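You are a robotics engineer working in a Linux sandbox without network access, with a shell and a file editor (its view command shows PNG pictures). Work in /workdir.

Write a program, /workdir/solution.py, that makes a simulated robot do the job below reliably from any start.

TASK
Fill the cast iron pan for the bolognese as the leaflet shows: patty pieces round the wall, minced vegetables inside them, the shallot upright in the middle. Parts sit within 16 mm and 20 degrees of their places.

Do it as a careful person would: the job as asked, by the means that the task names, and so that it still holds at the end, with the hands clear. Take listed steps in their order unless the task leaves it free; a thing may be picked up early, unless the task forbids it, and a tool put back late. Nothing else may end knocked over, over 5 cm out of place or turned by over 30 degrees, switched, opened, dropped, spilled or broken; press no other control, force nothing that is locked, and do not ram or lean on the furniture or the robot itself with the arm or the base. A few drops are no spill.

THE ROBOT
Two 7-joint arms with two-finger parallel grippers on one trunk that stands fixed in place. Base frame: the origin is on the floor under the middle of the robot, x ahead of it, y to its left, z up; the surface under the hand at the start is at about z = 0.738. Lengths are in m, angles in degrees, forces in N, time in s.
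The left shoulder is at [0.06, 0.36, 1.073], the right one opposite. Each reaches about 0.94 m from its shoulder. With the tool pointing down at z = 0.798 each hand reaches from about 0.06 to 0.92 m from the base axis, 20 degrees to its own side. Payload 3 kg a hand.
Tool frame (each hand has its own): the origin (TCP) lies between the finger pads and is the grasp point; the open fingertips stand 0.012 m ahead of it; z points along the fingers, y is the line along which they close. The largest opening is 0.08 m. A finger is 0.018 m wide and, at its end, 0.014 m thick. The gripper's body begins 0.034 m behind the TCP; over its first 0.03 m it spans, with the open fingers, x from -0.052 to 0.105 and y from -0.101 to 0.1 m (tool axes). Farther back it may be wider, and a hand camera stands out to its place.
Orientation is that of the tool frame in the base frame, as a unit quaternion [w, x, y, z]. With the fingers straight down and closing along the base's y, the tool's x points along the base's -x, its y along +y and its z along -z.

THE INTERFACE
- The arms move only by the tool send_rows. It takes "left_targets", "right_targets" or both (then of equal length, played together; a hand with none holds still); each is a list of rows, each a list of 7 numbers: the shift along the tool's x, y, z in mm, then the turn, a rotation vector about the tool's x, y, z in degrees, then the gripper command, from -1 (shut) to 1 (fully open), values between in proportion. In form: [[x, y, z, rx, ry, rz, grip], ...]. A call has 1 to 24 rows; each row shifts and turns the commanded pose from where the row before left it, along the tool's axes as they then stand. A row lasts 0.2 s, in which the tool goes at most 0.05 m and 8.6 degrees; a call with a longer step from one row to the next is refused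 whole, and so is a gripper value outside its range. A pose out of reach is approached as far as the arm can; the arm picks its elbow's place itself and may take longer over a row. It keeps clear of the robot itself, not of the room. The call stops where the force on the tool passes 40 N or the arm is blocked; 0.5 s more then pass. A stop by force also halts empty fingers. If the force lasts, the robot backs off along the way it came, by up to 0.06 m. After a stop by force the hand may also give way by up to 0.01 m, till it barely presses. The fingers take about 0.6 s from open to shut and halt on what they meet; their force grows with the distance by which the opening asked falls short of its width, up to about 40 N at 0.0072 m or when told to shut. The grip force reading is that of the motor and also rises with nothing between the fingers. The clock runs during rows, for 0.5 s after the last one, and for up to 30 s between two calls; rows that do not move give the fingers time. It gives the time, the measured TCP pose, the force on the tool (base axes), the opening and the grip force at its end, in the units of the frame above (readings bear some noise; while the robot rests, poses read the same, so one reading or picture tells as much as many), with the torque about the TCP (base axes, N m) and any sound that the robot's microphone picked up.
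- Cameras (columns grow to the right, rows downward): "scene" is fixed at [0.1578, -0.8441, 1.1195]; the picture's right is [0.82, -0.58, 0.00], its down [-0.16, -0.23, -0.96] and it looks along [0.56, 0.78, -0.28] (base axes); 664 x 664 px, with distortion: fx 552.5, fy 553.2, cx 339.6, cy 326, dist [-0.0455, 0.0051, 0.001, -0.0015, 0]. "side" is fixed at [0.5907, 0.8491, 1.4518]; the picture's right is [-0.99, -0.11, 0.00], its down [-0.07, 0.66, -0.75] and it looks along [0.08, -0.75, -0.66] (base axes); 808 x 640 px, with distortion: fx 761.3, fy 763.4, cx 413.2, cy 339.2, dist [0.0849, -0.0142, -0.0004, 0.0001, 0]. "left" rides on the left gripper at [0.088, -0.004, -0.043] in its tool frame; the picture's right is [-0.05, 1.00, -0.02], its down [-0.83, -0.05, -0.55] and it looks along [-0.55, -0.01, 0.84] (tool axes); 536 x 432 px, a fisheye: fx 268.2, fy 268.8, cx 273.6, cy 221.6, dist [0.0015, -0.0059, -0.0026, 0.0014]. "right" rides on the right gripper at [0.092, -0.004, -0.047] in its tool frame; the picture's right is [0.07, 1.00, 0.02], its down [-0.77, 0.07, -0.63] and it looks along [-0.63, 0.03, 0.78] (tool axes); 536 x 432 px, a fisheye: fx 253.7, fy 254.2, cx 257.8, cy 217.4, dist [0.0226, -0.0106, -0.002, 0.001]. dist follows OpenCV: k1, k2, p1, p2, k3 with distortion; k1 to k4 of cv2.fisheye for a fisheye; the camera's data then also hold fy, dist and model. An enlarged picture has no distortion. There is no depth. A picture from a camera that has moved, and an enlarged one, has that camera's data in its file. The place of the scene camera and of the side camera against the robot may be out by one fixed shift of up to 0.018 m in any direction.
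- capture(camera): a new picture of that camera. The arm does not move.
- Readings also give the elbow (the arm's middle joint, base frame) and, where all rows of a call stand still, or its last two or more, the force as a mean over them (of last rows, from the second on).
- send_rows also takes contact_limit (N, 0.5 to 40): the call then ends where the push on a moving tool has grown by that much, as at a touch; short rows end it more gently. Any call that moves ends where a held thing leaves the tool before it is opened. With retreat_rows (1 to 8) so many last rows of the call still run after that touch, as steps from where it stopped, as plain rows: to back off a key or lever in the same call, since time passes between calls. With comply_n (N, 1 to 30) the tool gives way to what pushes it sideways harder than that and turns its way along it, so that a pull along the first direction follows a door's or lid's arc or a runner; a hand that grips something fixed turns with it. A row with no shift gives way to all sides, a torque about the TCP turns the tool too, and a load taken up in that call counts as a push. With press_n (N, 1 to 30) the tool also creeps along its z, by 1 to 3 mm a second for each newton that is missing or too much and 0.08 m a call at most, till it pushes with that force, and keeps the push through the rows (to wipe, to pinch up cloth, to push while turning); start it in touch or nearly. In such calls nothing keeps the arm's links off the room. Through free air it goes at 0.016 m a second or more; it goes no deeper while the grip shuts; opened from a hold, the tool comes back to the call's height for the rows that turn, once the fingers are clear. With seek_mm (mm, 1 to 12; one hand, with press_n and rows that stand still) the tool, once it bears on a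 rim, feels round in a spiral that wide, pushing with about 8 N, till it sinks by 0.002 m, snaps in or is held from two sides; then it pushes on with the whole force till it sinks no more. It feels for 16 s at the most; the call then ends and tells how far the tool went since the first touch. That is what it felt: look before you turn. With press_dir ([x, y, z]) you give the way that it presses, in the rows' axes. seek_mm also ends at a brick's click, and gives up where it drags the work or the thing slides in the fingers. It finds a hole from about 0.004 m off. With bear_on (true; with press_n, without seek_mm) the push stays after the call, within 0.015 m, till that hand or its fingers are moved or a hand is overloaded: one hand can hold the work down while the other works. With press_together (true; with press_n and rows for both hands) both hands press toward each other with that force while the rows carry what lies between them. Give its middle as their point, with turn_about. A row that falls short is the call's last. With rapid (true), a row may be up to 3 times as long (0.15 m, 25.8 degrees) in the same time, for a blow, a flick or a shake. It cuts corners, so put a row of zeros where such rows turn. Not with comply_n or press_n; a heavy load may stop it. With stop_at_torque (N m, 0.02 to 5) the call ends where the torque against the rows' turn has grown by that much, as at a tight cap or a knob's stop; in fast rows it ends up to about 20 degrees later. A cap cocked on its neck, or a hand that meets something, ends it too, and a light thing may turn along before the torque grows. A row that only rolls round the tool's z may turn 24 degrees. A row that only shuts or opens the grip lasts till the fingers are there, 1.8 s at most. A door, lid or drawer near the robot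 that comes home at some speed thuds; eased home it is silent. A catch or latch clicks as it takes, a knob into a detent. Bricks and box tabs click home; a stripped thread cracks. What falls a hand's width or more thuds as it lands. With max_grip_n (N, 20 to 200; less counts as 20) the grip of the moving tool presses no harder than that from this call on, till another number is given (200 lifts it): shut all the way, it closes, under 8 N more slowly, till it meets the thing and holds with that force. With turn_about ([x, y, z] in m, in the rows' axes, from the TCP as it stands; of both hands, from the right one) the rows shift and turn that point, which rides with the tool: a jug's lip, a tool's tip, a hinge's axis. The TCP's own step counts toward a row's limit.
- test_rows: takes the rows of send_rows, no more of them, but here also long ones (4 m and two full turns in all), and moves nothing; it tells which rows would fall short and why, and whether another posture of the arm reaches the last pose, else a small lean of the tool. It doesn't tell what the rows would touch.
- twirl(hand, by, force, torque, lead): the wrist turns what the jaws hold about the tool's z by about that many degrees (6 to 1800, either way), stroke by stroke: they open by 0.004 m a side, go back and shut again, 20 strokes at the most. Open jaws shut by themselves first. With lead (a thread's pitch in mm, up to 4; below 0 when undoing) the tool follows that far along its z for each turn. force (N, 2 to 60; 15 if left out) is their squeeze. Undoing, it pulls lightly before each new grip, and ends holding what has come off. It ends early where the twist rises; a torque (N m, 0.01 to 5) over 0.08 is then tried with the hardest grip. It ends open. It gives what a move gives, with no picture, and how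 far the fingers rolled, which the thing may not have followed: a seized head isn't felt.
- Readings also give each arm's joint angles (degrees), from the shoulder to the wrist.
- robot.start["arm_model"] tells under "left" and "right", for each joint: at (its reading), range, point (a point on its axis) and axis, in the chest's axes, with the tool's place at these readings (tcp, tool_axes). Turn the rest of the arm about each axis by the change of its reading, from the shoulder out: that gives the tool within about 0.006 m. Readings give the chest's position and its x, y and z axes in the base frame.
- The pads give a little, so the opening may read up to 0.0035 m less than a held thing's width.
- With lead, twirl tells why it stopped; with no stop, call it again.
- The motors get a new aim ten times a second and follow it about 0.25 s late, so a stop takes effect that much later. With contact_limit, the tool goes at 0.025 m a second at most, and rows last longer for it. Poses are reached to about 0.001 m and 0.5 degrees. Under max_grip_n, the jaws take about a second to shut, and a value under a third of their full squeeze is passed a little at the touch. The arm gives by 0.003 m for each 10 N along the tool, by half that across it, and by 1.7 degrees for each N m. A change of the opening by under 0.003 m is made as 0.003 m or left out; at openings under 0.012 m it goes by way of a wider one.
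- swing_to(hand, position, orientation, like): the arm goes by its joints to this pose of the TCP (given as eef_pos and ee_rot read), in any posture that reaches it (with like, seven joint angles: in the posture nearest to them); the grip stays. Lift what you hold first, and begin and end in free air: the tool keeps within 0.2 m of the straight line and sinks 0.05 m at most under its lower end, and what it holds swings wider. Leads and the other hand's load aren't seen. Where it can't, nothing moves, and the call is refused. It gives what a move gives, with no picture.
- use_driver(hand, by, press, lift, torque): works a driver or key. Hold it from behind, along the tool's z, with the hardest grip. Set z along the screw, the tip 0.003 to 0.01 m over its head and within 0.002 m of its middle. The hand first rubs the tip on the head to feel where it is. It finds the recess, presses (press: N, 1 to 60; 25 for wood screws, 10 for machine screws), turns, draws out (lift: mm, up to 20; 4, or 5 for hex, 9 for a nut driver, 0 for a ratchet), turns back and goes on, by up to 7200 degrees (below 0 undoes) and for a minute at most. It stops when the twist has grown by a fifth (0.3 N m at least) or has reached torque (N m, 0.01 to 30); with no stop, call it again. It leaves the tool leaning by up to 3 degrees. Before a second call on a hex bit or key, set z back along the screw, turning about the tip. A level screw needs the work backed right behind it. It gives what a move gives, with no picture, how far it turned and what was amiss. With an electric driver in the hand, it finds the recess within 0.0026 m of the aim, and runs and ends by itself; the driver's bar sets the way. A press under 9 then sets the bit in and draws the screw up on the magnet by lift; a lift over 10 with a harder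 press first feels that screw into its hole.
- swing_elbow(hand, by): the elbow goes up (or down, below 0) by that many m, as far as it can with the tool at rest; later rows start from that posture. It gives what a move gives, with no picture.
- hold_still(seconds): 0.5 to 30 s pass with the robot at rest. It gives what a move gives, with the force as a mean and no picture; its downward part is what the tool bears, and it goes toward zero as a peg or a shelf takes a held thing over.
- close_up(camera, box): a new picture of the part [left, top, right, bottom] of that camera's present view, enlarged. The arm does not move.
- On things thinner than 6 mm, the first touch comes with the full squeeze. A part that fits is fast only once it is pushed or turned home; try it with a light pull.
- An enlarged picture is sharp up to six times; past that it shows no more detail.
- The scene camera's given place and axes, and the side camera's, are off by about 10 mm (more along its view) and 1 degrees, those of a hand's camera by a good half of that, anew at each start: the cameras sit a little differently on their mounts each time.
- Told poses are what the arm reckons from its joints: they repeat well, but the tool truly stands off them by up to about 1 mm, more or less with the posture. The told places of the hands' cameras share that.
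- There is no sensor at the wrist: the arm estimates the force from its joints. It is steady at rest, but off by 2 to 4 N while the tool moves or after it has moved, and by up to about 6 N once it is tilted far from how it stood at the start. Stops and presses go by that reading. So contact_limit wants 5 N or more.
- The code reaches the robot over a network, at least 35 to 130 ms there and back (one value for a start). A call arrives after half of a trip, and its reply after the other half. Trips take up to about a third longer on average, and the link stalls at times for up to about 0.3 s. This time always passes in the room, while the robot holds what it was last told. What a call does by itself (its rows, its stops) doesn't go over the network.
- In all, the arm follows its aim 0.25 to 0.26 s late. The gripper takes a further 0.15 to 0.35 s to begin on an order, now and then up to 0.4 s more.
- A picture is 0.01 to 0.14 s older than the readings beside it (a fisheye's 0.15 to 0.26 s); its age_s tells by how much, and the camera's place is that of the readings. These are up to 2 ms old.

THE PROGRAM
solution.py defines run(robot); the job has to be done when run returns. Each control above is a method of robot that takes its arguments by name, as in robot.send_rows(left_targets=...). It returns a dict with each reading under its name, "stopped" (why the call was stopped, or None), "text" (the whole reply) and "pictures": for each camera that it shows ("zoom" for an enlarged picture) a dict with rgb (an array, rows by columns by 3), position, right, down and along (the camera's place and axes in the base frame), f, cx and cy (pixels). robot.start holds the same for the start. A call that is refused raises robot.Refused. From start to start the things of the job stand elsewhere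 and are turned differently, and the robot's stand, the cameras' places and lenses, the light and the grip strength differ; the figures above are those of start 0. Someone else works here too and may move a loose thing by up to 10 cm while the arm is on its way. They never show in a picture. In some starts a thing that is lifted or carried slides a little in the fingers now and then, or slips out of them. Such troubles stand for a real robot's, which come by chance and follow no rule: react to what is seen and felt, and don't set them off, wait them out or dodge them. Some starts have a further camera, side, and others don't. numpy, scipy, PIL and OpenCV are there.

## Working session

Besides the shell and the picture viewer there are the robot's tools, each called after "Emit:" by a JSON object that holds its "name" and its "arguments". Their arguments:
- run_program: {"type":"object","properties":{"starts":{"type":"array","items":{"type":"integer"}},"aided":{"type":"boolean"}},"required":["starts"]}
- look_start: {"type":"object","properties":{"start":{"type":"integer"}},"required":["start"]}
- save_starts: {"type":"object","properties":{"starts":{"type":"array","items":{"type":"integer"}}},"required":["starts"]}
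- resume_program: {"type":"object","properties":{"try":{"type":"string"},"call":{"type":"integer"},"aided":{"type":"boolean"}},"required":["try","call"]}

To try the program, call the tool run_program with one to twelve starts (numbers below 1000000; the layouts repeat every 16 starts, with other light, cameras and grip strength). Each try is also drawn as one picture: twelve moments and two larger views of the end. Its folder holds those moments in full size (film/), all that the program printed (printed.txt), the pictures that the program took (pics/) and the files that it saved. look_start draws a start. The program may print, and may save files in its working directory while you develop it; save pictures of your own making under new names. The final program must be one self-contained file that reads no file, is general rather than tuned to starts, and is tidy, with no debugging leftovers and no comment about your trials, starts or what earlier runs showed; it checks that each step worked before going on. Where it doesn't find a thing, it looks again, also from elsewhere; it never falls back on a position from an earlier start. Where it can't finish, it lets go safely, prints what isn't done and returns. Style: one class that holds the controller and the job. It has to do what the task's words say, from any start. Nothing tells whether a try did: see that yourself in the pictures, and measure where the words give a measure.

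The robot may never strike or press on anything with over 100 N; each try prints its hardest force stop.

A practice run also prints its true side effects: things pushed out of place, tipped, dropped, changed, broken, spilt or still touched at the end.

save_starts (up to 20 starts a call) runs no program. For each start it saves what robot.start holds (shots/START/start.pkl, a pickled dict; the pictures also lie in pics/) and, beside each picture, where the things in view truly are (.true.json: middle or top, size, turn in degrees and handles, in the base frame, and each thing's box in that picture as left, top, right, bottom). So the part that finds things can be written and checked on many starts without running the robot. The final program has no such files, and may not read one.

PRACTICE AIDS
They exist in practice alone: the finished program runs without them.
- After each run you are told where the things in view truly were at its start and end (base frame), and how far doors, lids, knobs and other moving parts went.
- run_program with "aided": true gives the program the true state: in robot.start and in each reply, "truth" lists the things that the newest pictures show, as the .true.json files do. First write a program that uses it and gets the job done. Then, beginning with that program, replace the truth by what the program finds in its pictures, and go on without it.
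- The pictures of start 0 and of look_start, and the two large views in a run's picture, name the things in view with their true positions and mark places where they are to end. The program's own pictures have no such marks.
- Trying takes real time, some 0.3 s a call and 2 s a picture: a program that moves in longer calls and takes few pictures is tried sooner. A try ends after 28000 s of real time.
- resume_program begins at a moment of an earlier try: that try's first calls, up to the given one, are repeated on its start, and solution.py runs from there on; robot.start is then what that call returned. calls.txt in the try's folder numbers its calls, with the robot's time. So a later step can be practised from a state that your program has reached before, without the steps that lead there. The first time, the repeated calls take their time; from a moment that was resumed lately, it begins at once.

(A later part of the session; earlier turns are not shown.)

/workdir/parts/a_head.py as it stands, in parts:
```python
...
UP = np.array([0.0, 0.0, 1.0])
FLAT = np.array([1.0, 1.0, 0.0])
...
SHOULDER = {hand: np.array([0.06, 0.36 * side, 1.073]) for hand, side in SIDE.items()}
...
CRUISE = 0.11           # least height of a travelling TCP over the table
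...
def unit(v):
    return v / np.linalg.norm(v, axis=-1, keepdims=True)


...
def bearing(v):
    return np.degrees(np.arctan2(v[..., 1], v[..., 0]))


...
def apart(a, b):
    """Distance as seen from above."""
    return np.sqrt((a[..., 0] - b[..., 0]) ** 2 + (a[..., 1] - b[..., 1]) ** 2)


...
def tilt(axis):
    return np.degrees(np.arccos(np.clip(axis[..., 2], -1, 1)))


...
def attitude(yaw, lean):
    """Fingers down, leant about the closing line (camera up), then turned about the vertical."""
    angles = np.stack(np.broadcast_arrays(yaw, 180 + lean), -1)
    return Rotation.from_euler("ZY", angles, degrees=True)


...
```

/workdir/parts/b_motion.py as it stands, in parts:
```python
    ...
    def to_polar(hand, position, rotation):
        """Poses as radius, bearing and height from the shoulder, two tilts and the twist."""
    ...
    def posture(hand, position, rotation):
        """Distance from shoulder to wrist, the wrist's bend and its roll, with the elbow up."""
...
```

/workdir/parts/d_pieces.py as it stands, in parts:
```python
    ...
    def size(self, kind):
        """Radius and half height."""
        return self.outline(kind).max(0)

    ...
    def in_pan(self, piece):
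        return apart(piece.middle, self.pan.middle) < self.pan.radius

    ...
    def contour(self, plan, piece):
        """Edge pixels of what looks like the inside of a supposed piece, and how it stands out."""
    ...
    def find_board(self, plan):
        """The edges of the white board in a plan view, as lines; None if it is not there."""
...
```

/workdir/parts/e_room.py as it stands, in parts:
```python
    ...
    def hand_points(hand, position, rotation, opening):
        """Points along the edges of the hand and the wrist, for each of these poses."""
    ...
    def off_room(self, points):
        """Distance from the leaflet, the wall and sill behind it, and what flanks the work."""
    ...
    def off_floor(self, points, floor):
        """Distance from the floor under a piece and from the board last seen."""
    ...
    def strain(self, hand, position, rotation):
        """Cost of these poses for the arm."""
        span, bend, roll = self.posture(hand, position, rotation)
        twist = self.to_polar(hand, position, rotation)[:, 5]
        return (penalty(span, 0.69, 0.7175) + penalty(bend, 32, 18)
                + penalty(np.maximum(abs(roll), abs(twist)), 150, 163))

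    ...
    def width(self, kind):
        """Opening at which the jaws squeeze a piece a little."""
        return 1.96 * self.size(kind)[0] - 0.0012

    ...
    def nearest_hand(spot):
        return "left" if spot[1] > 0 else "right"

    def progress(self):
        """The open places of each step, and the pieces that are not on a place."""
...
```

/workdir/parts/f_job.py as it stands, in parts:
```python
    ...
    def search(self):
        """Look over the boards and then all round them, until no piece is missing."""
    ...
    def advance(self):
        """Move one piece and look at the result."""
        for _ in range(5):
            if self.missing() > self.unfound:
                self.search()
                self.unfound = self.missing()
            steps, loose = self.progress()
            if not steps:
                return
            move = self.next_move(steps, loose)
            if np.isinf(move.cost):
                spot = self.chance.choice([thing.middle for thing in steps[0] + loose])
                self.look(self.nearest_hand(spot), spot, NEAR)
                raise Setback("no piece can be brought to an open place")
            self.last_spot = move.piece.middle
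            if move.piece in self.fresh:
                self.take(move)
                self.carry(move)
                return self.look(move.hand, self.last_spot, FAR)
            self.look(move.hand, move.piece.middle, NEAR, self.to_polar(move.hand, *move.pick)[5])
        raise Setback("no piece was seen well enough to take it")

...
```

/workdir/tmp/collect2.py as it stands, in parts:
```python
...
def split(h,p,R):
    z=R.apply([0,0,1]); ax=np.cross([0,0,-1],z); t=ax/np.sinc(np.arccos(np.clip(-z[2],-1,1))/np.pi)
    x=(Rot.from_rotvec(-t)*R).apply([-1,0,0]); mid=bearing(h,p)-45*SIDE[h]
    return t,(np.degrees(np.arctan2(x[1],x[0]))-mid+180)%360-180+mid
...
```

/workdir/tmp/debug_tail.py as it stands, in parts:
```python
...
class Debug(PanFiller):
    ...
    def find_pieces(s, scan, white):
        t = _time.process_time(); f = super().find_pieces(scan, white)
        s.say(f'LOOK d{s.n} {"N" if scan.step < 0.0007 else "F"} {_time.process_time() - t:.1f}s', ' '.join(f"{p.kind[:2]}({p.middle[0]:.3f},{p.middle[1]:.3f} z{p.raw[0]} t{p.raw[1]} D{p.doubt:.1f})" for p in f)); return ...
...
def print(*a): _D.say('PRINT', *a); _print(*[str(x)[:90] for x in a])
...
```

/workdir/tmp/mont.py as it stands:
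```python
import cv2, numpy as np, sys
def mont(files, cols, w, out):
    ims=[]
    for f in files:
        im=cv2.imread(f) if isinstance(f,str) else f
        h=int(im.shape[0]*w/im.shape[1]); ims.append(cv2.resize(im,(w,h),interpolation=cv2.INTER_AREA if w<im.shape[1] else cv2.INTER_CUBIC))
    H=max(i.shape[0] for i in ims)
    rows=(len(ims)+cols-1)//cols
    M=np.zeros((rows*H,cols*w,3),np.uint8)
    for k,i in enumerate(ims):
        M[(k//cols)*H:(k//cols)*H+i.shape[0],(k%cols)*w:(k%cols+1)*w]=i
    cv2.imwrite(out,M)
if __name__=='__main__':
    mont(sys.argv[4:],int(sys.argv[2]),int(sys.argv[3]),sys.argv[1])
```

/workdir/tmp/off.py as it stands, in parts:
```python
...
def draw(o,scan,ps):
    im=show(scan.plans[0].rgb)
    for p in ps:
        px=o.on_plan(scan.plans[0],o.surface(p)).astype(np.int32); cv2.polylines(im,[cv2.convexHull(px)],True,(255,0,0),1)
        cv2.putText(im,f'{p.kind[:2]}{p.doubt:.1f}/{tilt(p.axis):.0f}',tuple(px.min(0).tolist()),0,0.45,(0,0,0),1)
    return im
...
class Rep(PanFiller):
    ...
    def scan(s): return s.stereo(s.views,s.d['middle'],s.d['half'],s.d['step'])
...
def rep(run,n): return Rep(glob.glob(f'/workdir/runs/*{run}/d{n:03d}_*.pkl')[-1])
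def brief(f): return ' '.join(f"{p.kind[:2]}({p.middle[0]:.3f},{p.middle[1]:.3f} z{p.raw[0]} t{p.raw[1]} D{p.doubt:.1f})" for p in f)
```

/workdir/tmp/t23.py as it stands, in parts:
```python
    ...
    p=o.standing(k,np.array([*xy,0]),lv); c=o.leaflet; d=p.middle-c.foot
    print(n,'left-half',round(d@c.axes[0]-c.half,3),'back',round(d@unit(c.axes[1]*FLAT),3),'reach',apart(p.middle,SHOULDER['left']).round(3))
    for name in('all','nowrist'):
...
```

```bash
cd /workdir/tmp; cat > t27.py <<'E'
from off import *
import re
for run in sys.argv[1:]:
    L=open(glob.glob(f'/workdir/runs/*{run}/log.txt')[-1]).read().split('\n'); last=[]; prev=None
    for i,l in enumerate(L):
        m=re.search(r'LOOK d(\d+)',l)
        if m: last.append(int(m[1]))
        if 'no piece can' in l or 'seen well' in l:
            o=rep(run,last[-1]); steps,loose=o.progress(); c=o.leaflet
            s=' '.join(f"{p.kind[:2]}({p.middle[0]:.3f},{p.middle[1]:.3f} z{1000*(p.middle[2]-o.table-o.size(p.kind)[1]):.0f} t{tilt(p.axis):.0f} D{p.doubt:.1f} r{apart(p.middle,SHOULDER[o.nearest_hand(p.middle)]):.3f})" for p in loose if any(p.kind==q.kind for q in steps[0]))
            print(run,last[-1],'n',len(o.pieces),'open',[(p.kind[:2],*p.middle[:2].round(2).tolist()) for p in steps[0]],s)
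E
python3 t27.py 208 209 214 216 219 222
```

```text
208 70 n 17 open [('ca', 0.7, 0.05)] ca(0.921,0.413 z7 t85 D1.8 r0.863)
208 71 n 17 open [('ca', 0.7, 0.05)] ca(0.921,0.413 z7 t85 D1.8 r0.863)
209 69 n 17 open [('ce', 0.7, -0.22), ('on', 0.62, -0.22)] on(0.870,0.055 z0 t0 D0.6 r0.865) ce(0.860,0.127 z0 t0 D0.7 r0.834)
209 74 n 17 open [('on', 0.62, -0.22)] on(0.870,0.056 z0 t0 D0.8 r0.865)
209 76 n 17 open [('on', 0.62, -0.22)] on(0.870,0.056 z0 t0 D0.8 r0.865)
209 77 n 17 open [('on', 0.62, -0.22)] on(0.870,0.056 z0 t0 D0.7 r0.865)
209 78 n 17 open [('on', 0.62, -0.22)] on(0.870,0.056 z0 t0 D0.6 r0.865)
209 79 n 17 open [('on', 0.62, -0.22)] on(0.870,0.056 z0 t0 D0.6 r0.865)
209 80 n 17 open [('on', 0.62, -0.22)] on(0.870,0.056 z0 t0 D0.6 r0.865)
209 81 n 17 open [('on', 0.62, -0.22)] on(0.870,0.056 z0 t0 D0.6 r0.865)
209 83 n 17 open [('on', 0.62, -0.22)] on(0.870,0.056 z0 t0 D0.6 r0.865)
209 84 n 17 open [('on', 0.62, -0.22)] on(0.870,0.056 z0 t0 D0.6 r0.865)
209 85 n 17 open [('on', 0.62, -0.22)] on(0.870,0.056 z0 t0 D0.6 r0.865)
209 87 n 17 open [('on', 0.62, -0.22)] on(0.870,0.056 z0 t0 D0.6 r0.865)
209 88 n 17 open [('on', 0.62, -0.22)] on(0.870,0.056 z0 t0 D0.6 r0.865)
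214 25 n 17 open [('pa', 0.71, -0.21), ('pa', 0.79, -0.12), ('pa', 0.61, -0.04), ('pa', 0.6, -0.16)] pa(0.596,0.177 z10 t0 D1.1 r0.566) pa(0.696,0.133 z10 t0 D1.2 r0.676) pa(0.764,0.161 z10 t0 D1.5 r0.732) pa(0.696,0.239 z10 t0 D1.6 r0.648) pa(0.696,-0.423 z10 t0 D1.4 r0.639) pa(0.788,-0.559 z10 t0 D1.8 r0.755) pa(0.637,-0.423 z10 t0 D1.7 r0.581) pa(0.598,-0.328 z10 t0 D1.3 r0.539) pa(0.651,-0.366 z10 t0 D1.4 r0.591)
214 83 n 17 open [('ca', 0.68, -0.07)] ca(0.924,0.185 z0 t0 D1.3 r0.881)
214 84 n 17 open [('ca', 0.68, -0.07)] ca(0.924,0.185 z0 t0 D1.3 r0.881)
214 86 n 17 open [('ca', 0.68, -0.07)] ca(0.924,0.184 z0 t0 D1.4 r0.882)
214 100 n 17 open [('ca', 0.68, -0.07)] ca(0.924,0.185 z0 t0 D1.4 r0.881)
214 101 n 17 open [('ca', 0.68, -0.07)] ca(0.924,0.185 z0 t0 D1.3 r0.881)
214 117 n 17 open [('sh', 0.69, -0.11)] sh(0.685,-0.111 z-2 t28 D1.3 r0.672)
216 82 n 17 open [('sh', 0.68, -0.07)] sh(0.682,-0.065 z0 t27 D2.1 r0.689)
219 89 n 17 open [('on', 0.67, -0.08)] on(0.669,-0.080 z1 t69 D1.4 r0.670)
219 98 n 17 open [('sh', 0.7, -0.05)] sh(0.699,-0.057 z-9 t142 D2.1 r0.707)
222 71 n 17 open [('ce', 0.76, -0.12)] ce(0.760,0.393 z0 t0 D0.9 r0.701)
222 73 n 17 open [('ce', 0.76, -0.12)] ce(0.760,0.393 z0 t0 D0.8 r0.701)
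222 74 n 17 open [('ce', 0.76, -0.12)] ce(0.760,0.393 z0 t0 D0.8 r0.701)
222 75 n 17 open [('ce', 0.76, -0.12)] ce(0.760,0.393 z0 t0 D0.8 r0.701)
222 76 n 17 open [('ce', 0.76, -0.12)] ce(0.760,0.393 z0 t0 D0.8 r0.701)
222 78 n 17 open [('ce', 0.76, -0.12)] ce(0.760,0.393 z0 t0 D1.0 r0.701)
222 80 n 17 open [('ce', 0.76, -0.12)] ce(0.760,0.393 z0 t0 D0.8 r0.701)
222 81 n 17 open [('ce', 0.76, -0.12)] ce(0.760,0.393 z0 t0 D0.8 r0.701)
222 82 n 17 open [('ce', 0.76, -0.12)] ce(0.760,0.393 z0 t0 D0.9 r0.700)
222 83 n 17 open [('ce', 0.76, -0.12)] ce(0.760,0.393 z0 t0 D0.9 r0.700)
222 85 n 17 open [('ce', 0.76, -0.12)] ce(0.760,0.393 z0 t0 D0.9 r0.700)
222 86 n 17 open [('ce', 0.76, -0.12)] ce(0.760,0.393 z0 t0 D1.0 r0.700)
222 87 n 17 open [('ce', 0.76, -0.12)] ce(0.760,0.393 z0 t0 D1.0 r0.700)
```

```bash
cd /workdir/tmp; cat > t18.py <<'E'
from off import *
ims=[]
for a in sys.argv[1:]:
    run,n=a.split(':'); o=rep(run,int(n)); sc=o.scan(); t=time.time(); ps=o.find_pieces(sc,o.white[o.hand]); print(a,'N' if sc.step<0.0007 else 'F',len(ps),brief([p for p in ps if len(ps)<5 or p.raw[1]>14 or p.kind=='shallot']))
    im=draw(o,sc,ps); b=o.find_board(sc.plans[0])
    if b is not None:
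        pl=sc.plans[0]; r=pl.points-pl.eye; P=pl.eye+r*(o.table+0.01-pl.eye[2])/r[...,2:]; im[abs((P[...,:2]@b[:,:2].T+b[:,2]).max(-1))<0.0006]=(0,0,255)
    for p in ps:
        c,_=o.contour(sc.plans[0],p)
        if c is not None: cv2.polylines(im,[c.astype(np.int32)],True,(0,255,0),1)
    cv2.putText(im,a,(4,16),0,0.55,(0,0,255),2); ims.append(im)
mont(ims,min(4,len(ims)),370,'a.png')
E
python3 t18.py 222:71 222:73 208:70 208:71 209:74 214:83 214:24 214:25 214:117 216:82 219:89 219:98
```

```text
222:71 N 1 sh(0.855,0.344 z9.3 t2 D0.6)
222:73 N 1 sh(0.855,0.345 z8.7 t1 D0.5)
208:70 N 1 sh(0.845,0.223 z9.6 t1 D1.0)
208:71 N 1 ca(0.922,0.415 z6.1 t26 D0.8)
209:74 N 6 
214:83 N 1 ca(0.924,0.185 z-0.6 t4 D1.3)
214:24 F 6 
214:25 N 1 pa(0.597,0.177 z8.6 t4 D1.5)
214:117 N 8 sh(0.687,-0.110 z-1.1 t8 D1.7)
216:82 N 8 sh(0.682,-0.065 z1.2 t6 D1.5)
219:89 N 9 
219:98 N 9 sh(0.696,-0.053 z-2.7 t8 D1.5)
```

View /workdir/tmp/a.png

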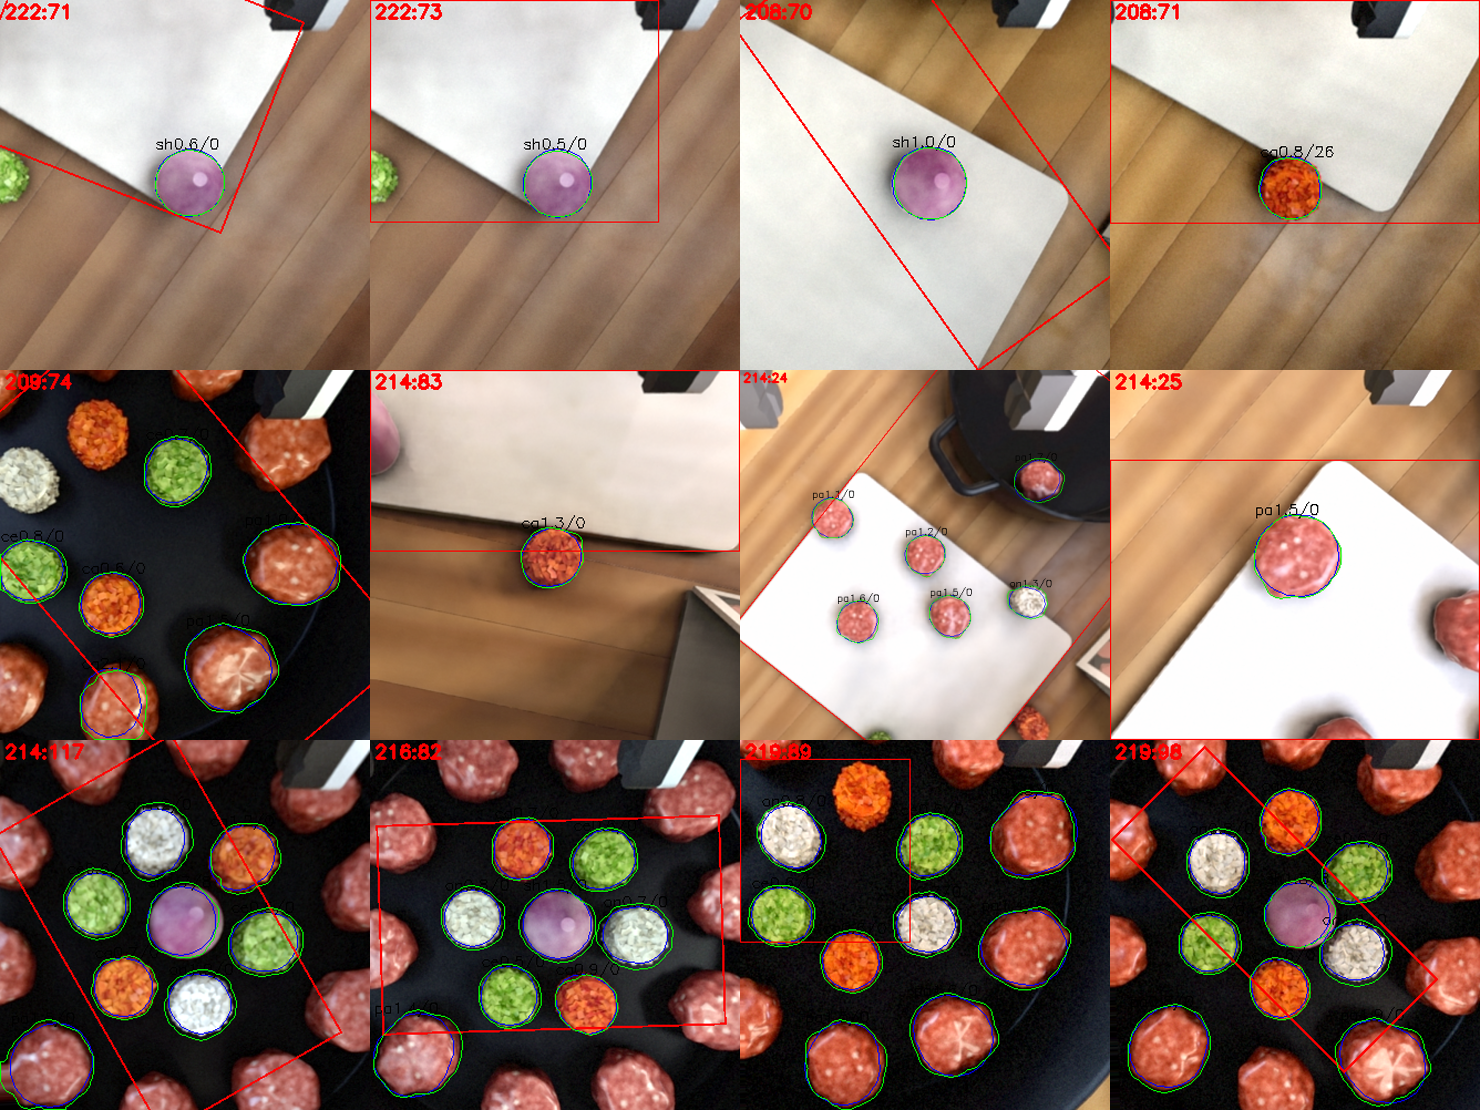

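```bash
cd /workdir/runs; grep -B7 -A2 "slipped" 018_start208/log.txt | cut -c1-210; echo; grep -B7 -A4 "slipped" 018_start210/log.txt | cut -c1-210; echo; grep -B6 "seen well" 018_start214/log.txt | cut -c1-200
```

```text
[1000] LOOK d71 N 0.1s ca(0.922,0.415 z6.1 t26 D0.8)
[1000] PRINT Trying again: no piece can be brought to an open place
[1009] LOOK d72 N 0.1s ca(0.923,0.415 z5.4 t28 D1.1)
[1009] TAKE left carrot [0.923 0.415 0.754] t28 -> [0.703 0.047 0.754] cost 28.2 lean 28/30 rise 12.5/17.5
[1017] CREEP [-1.1  1.8 32.6] [ 0.1 -0.4  0.2] 0.2 [-0.9, 0.5, 0.3]
[1025] PINCH 30.0 39.0:0.1 36.0:0.0 33.3:0.1 30.7:1.6 30.7:1.9m True
[1042] CARRY 30.2:0.0 30.2:0.0m 30.2:0.0 30.2:0.1m 30.2:0.0 30.2:0.0m
[1042] PRINT Trying again: the carrot slipped from the fingers
[1049] LOOK d74 F 1.3s ca(0.923,0.417 z3.0 t35 D1.2)
[1059] LOOK d75 N 0.1s ca(0.924,0.416 z4.7 t26 D0.9)
[1059] TAKE left carrot [0.924 0.416 0.754] t26 -> [0.703 0.047 0.754] cost 27.8 lean 29/30 rise 12.5/13.5
[1067] CREEP [-1.1  1.1 33.2] [0.1 0.6 0.4] 0.3 [-0.7, 1.9, -0.8]
[1076] PINCH 30.0 39.0:0.1 36.0:0.1 33.3:0.5 30.7:1.6 31.0:2.0m True
[1092] CARRY 30.2:0.1 30.2:0.0m 30.2:0.0 30.2:0.1m 30.2:0.1 30.2:0.1m
[1092] PRINT Trying again: the carrot slipped from the fingers
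[1100] LOOK d77 F 0.3s ca(0.925,0.418 z4.5 t31 D1.5)
[1109] LOOK d78 N 0.1s ca(0.924,0.417 z5.0 t21 D1.2)

[899] LOOK d64 F 0.6s ce(0.679,-0.098 z4.4 t5 D0.8) ca(0.647,-0.024 z4.7 t2 D0.8) ca(0.637,-0.116 z4.5 t5 D0.8) on(0.684,-0.052 z4.3 t7 D0.9) pa(0.629,-0.174 z4.5 t3 D1.0) pa(0.539,-0.090 z3.8 t2 D1.1) pa(0.546
[908] LOOK d65 N 1.8s ce(0.699,0.352 z8.3 t1 D0.5)
[908] TAKE left celery [0.699 0.352 0.753] t0 -> [ 0.604 -0.042  0.748] cost 2.3 lean 0/0 rise 6.0/7.0
[918] CREEP [ 0.5 -0.5 32.6] [0.1 0.7 0.5] 0.3 [-0.5, 1.8, -0.1]
[926] PINCH 29.5 38.7:0.0 35.8:0.1 32.6:0.0 30.1:0.9 30.1:0.9m True
[951] CREEP [-0.4  0.3 28. ] [0.8 0.6 0.5] 0.4 [-1.1, -0.2, 0.0]
[956] CARRY 30.1:0.6 30.1:0.9m 30.1:0.5 30.1:0.4m 30.1:0.3 30.1:0.8m
[956] PRINT Trying again: the celery slipped from the fingers
[963] LOOK d67 F 0.7s ce(0.700,0.352 z8.4 t2 D0.6) on(0.848,0.224 z-0.2 t3 D0.8) sh(0.768,0.273 z9.2 t2 D1.1)
[970] LOOK d68 N 2.0s ce(0.700,0.352 z8.6 t2 D0.5)
[970] TAKE left celery [0.7   0.352 0.753] t0 -> [ 0.604 -0.042  0.748] cost 2.8 lean 6/6 rise 6.0/7.0
[980] CREEP [ 0.1  0.1 33. ] [ 0.   0.1 -0.1] 0.4 [-0.3, 3.1, -0.9]

[286] LOOK d20 F 3.4s pa(0.697,0.133 z8.2 t3 D1.1) on(0.816,0.089 z9.3 t5 D1.2) pa(0.595,0.178 z7.4 t6 D1.3) pa(0.765,0.161 z7.8 t7 D1.5) pa(0.696,0.239 z7.6 t6 D1.6) pa(0.728,-0.017 z5.1 t6 D1.7)
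[297] LOOK d21 N 2.6s pa(0.697,0.133 z9.2 t2 D1.1) sh(0.765,0.160 z1.4 t32 D2.9)
[306] LOOK d22 F 3.8s pa(0.697,0.133 z8.6 t4 D1.2) pa(0.596,0.177 z8.1 t3 D1.3) on(0.816,0.089 z9.4 t6 D1.4) pa(0.764,0.161 z8.7 t1 D1.5) pa(0.728,-0.016 z5.7 t6 D1.6) pa(0.697,0.238 z8.2 t2 D1.7)
[317] LOOK d23 N 3.4s pa(0.697,0.133 z9.0 t4 D1.2) sh(0.764,0.161 z3.1 t27 D2.8)
[327] LOOK d24 F 3.4s pa(0.596,0.177 z8.1 t3 D1.1) pa(0.696,0.133 z8.5 t2 D1.2) on(0.815,0.089 z10.0 t6 D1.3) pa(0.764,0.161 z8.4 t3 D1.5) pa(0.696,0.239 z8.1 t4 D1.6) pa(0.728,-0.017 z5.6 t6 D1.7)
[337] LOOK d25 N 0.8s pa(0.597,0.177 z8.6 t4 D1.5)
[337] PRINT Trying again: no piece was seen well enough to take it
```

```bash
cd /workdir/tmp; cat > t25.py <<'E'
from off import *
for run,n,k in(('209',74,'onion'),('214',84,'carrot')):
  o=rep(run,n); p=[q for q in o.pieces if q.kind==k and not o.in_pan(q)][0]; c=o.leaflet; d=p.middle-c.foot
  print(run,'left-half',round(d@c.axes[0]-c.half,3),'back',round(d@unit(c.axes[1]*FLAT),3),c.half,o.pan.radius,bearing(c.axes[0]))
  yaw,lean,rise,short=(g.ravel() for g in np.meshgrid(np.arange(0,360,5),np.arange(-39,73,3),(0.006,0.0095),(0,0.012)))
  R=attitude(yaw,lean); P=p.middle+rise[:,None]*UP-short[:,None]*R.apply(UP)*FLAT
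  s=o.strain('left',P,R); s2=o.strain('left',P*FLAT+(o.table+CRUISE)*UP,R); pts=o.hand_points('left',P,R,o.width(k)+0.012); rm=o.off_room(pts); fl=o.off_floor(pts,o.table).min(1)
  sp,be,ro=o.posture('left',P,R); tw=o.to_polar('left',P,R)[:,5]
  for sign in(-1,1):
    ok=np.isfinite(s)&(fl>0.001)&(lean*sign>0); i=np.flatnonzero(ok)[np.argsort(-rm.min(1)[ok])[:5]]
    for j in i: print(' ',yaw[j],lean[j],rise[j],short[j],'strain',s[j].round(1),s2[j].round(1),'sp',sp[j].round(3),be[j].round(),ro[j].round(),tw[j].round(),'room',rm[j].min().round(4),(1000*R[j].inv().apply(pts[j,rm[j].argmin()]-P[j])).round(),'floor',fl[j].round(4))
E
python3 t25.py; grep "LOOK" ../runs/018_start209/log.txt | grep "N .*on(0.870" | cut -c1-100 | head -3
```

```text
209 left-half 0.031 back 0.039 0.2273604518468906 0.1504341074752404 90.27518883089215
  305 -30 0.0095 0.012 strain 6.6 1.3 sp 0.715 39.0 -10.0 10.0 room 0.0044 [ -9. -35.  12.] floor 0.003
  310 -30 0.0095 0.012 strain 4.9 0.5 sp 0.711 34.0 -5.0 15.0 room 0.0024 [ -9. -35.  13.] floor 0.003
  310 -27 0.0095 0.012 strain 7.2 1.7 sp 0.716 39.0 -0.0 15.0 room 0.0022 [ -9. -35.  12.] floor 0.0056
  310 -27 0.006 0.012 strain 7.6 1.7 sp 0.717 40.0 0.0 15.0 room 0.0022 [ -9. -35.  12.] floor 0.0021
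  315 -30 0.0095 0.012 strain 3.6 0.1 sp 0.708 31.0 2.0 20.0 room 0.0006 [ -9. -35.  13.] floor 0.003
  135 57 0.0095 0.012 strain 8.3 9.3 sp 0.687 22.0 142.0 -160.0 room 0.0025 [ 9. 35. 13.] floor 0.0022
  135 54 0.006 0.012 strain 9.4 10.5 sp 0.687 21.0 154.0 -160.0 room 0.0023 [ 9. 35. 12.] floor 0.0023
  135 54 0.0095 0.012 strain 9.5 10.5 sp 0.687 21.0 153.0 -160.0 room 0.0023 [ 9. 35. 12.] floor 0.0058
  135 51 0.006 0.012 strain 11.1 11.4 sp 0.688 19.0 160.0 -160.0 room 0.002 [ 9. 35. 13.] floor 0.0024
  135 51 0.0095 0.012 strain 10.9 11.4 sp 0.688 19.0 159.0 -160.0 room 0.002 [ 9. 35. 13.] floor 0.0059
214 left-half 0.085 back 0.007 0.2089837802888271 0.14925449941291916 87.6951107154573
  145 57 0.0095 0.012 strain 10.4 9.3 sp 0.702 21.0 152.0 -159.0 room 0.0552 [ 9. 35. 12.] floor 0.0021
  145 54 0.0095 0.012 strain 11.9 10.4 sp 0.702 19.0 159.0 -159.0 room 0.0548 [ 9. 35. 13.] floor 0.0057
  145 54 0.006 0.012 strain 12.1 10.4 sp 0.704 19.0 158.0 -159.0 room 0.0543 [ 9. 35. 12.] floor 0.0022
  160 36 0.0095 0.012 strain 12.8 7.4 sp 0.71 19.0 -155.0 -144.0 room 0.0493 [ 9. 35. 12.] floor 0.0053
  160 33 0.0095 0.012 strain 8.7 2.9 sp 0.714 24.0 -152.0 -144.0 room 0.0492 [ 9. 35. 12.] floor 0.0053
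[691] LOOK d49 N 0.1s on(0.870,0.055 z-0.9 t3 D0.5) ce(0.861,0.127 z-0.7 t1 D0.7)
[953] LOOK d68 N 0.1s on(0.870,0.055 z-0.1 t2 D0.6) ce(0.860,0.127 z-0.3 t3 D0.7)
[983] LOOK d70 N 0.3s ce(0.860,0.127 z-0.4 t2 D0.7) on(0.870,0.056 z0.1 t3 D0.8)
```

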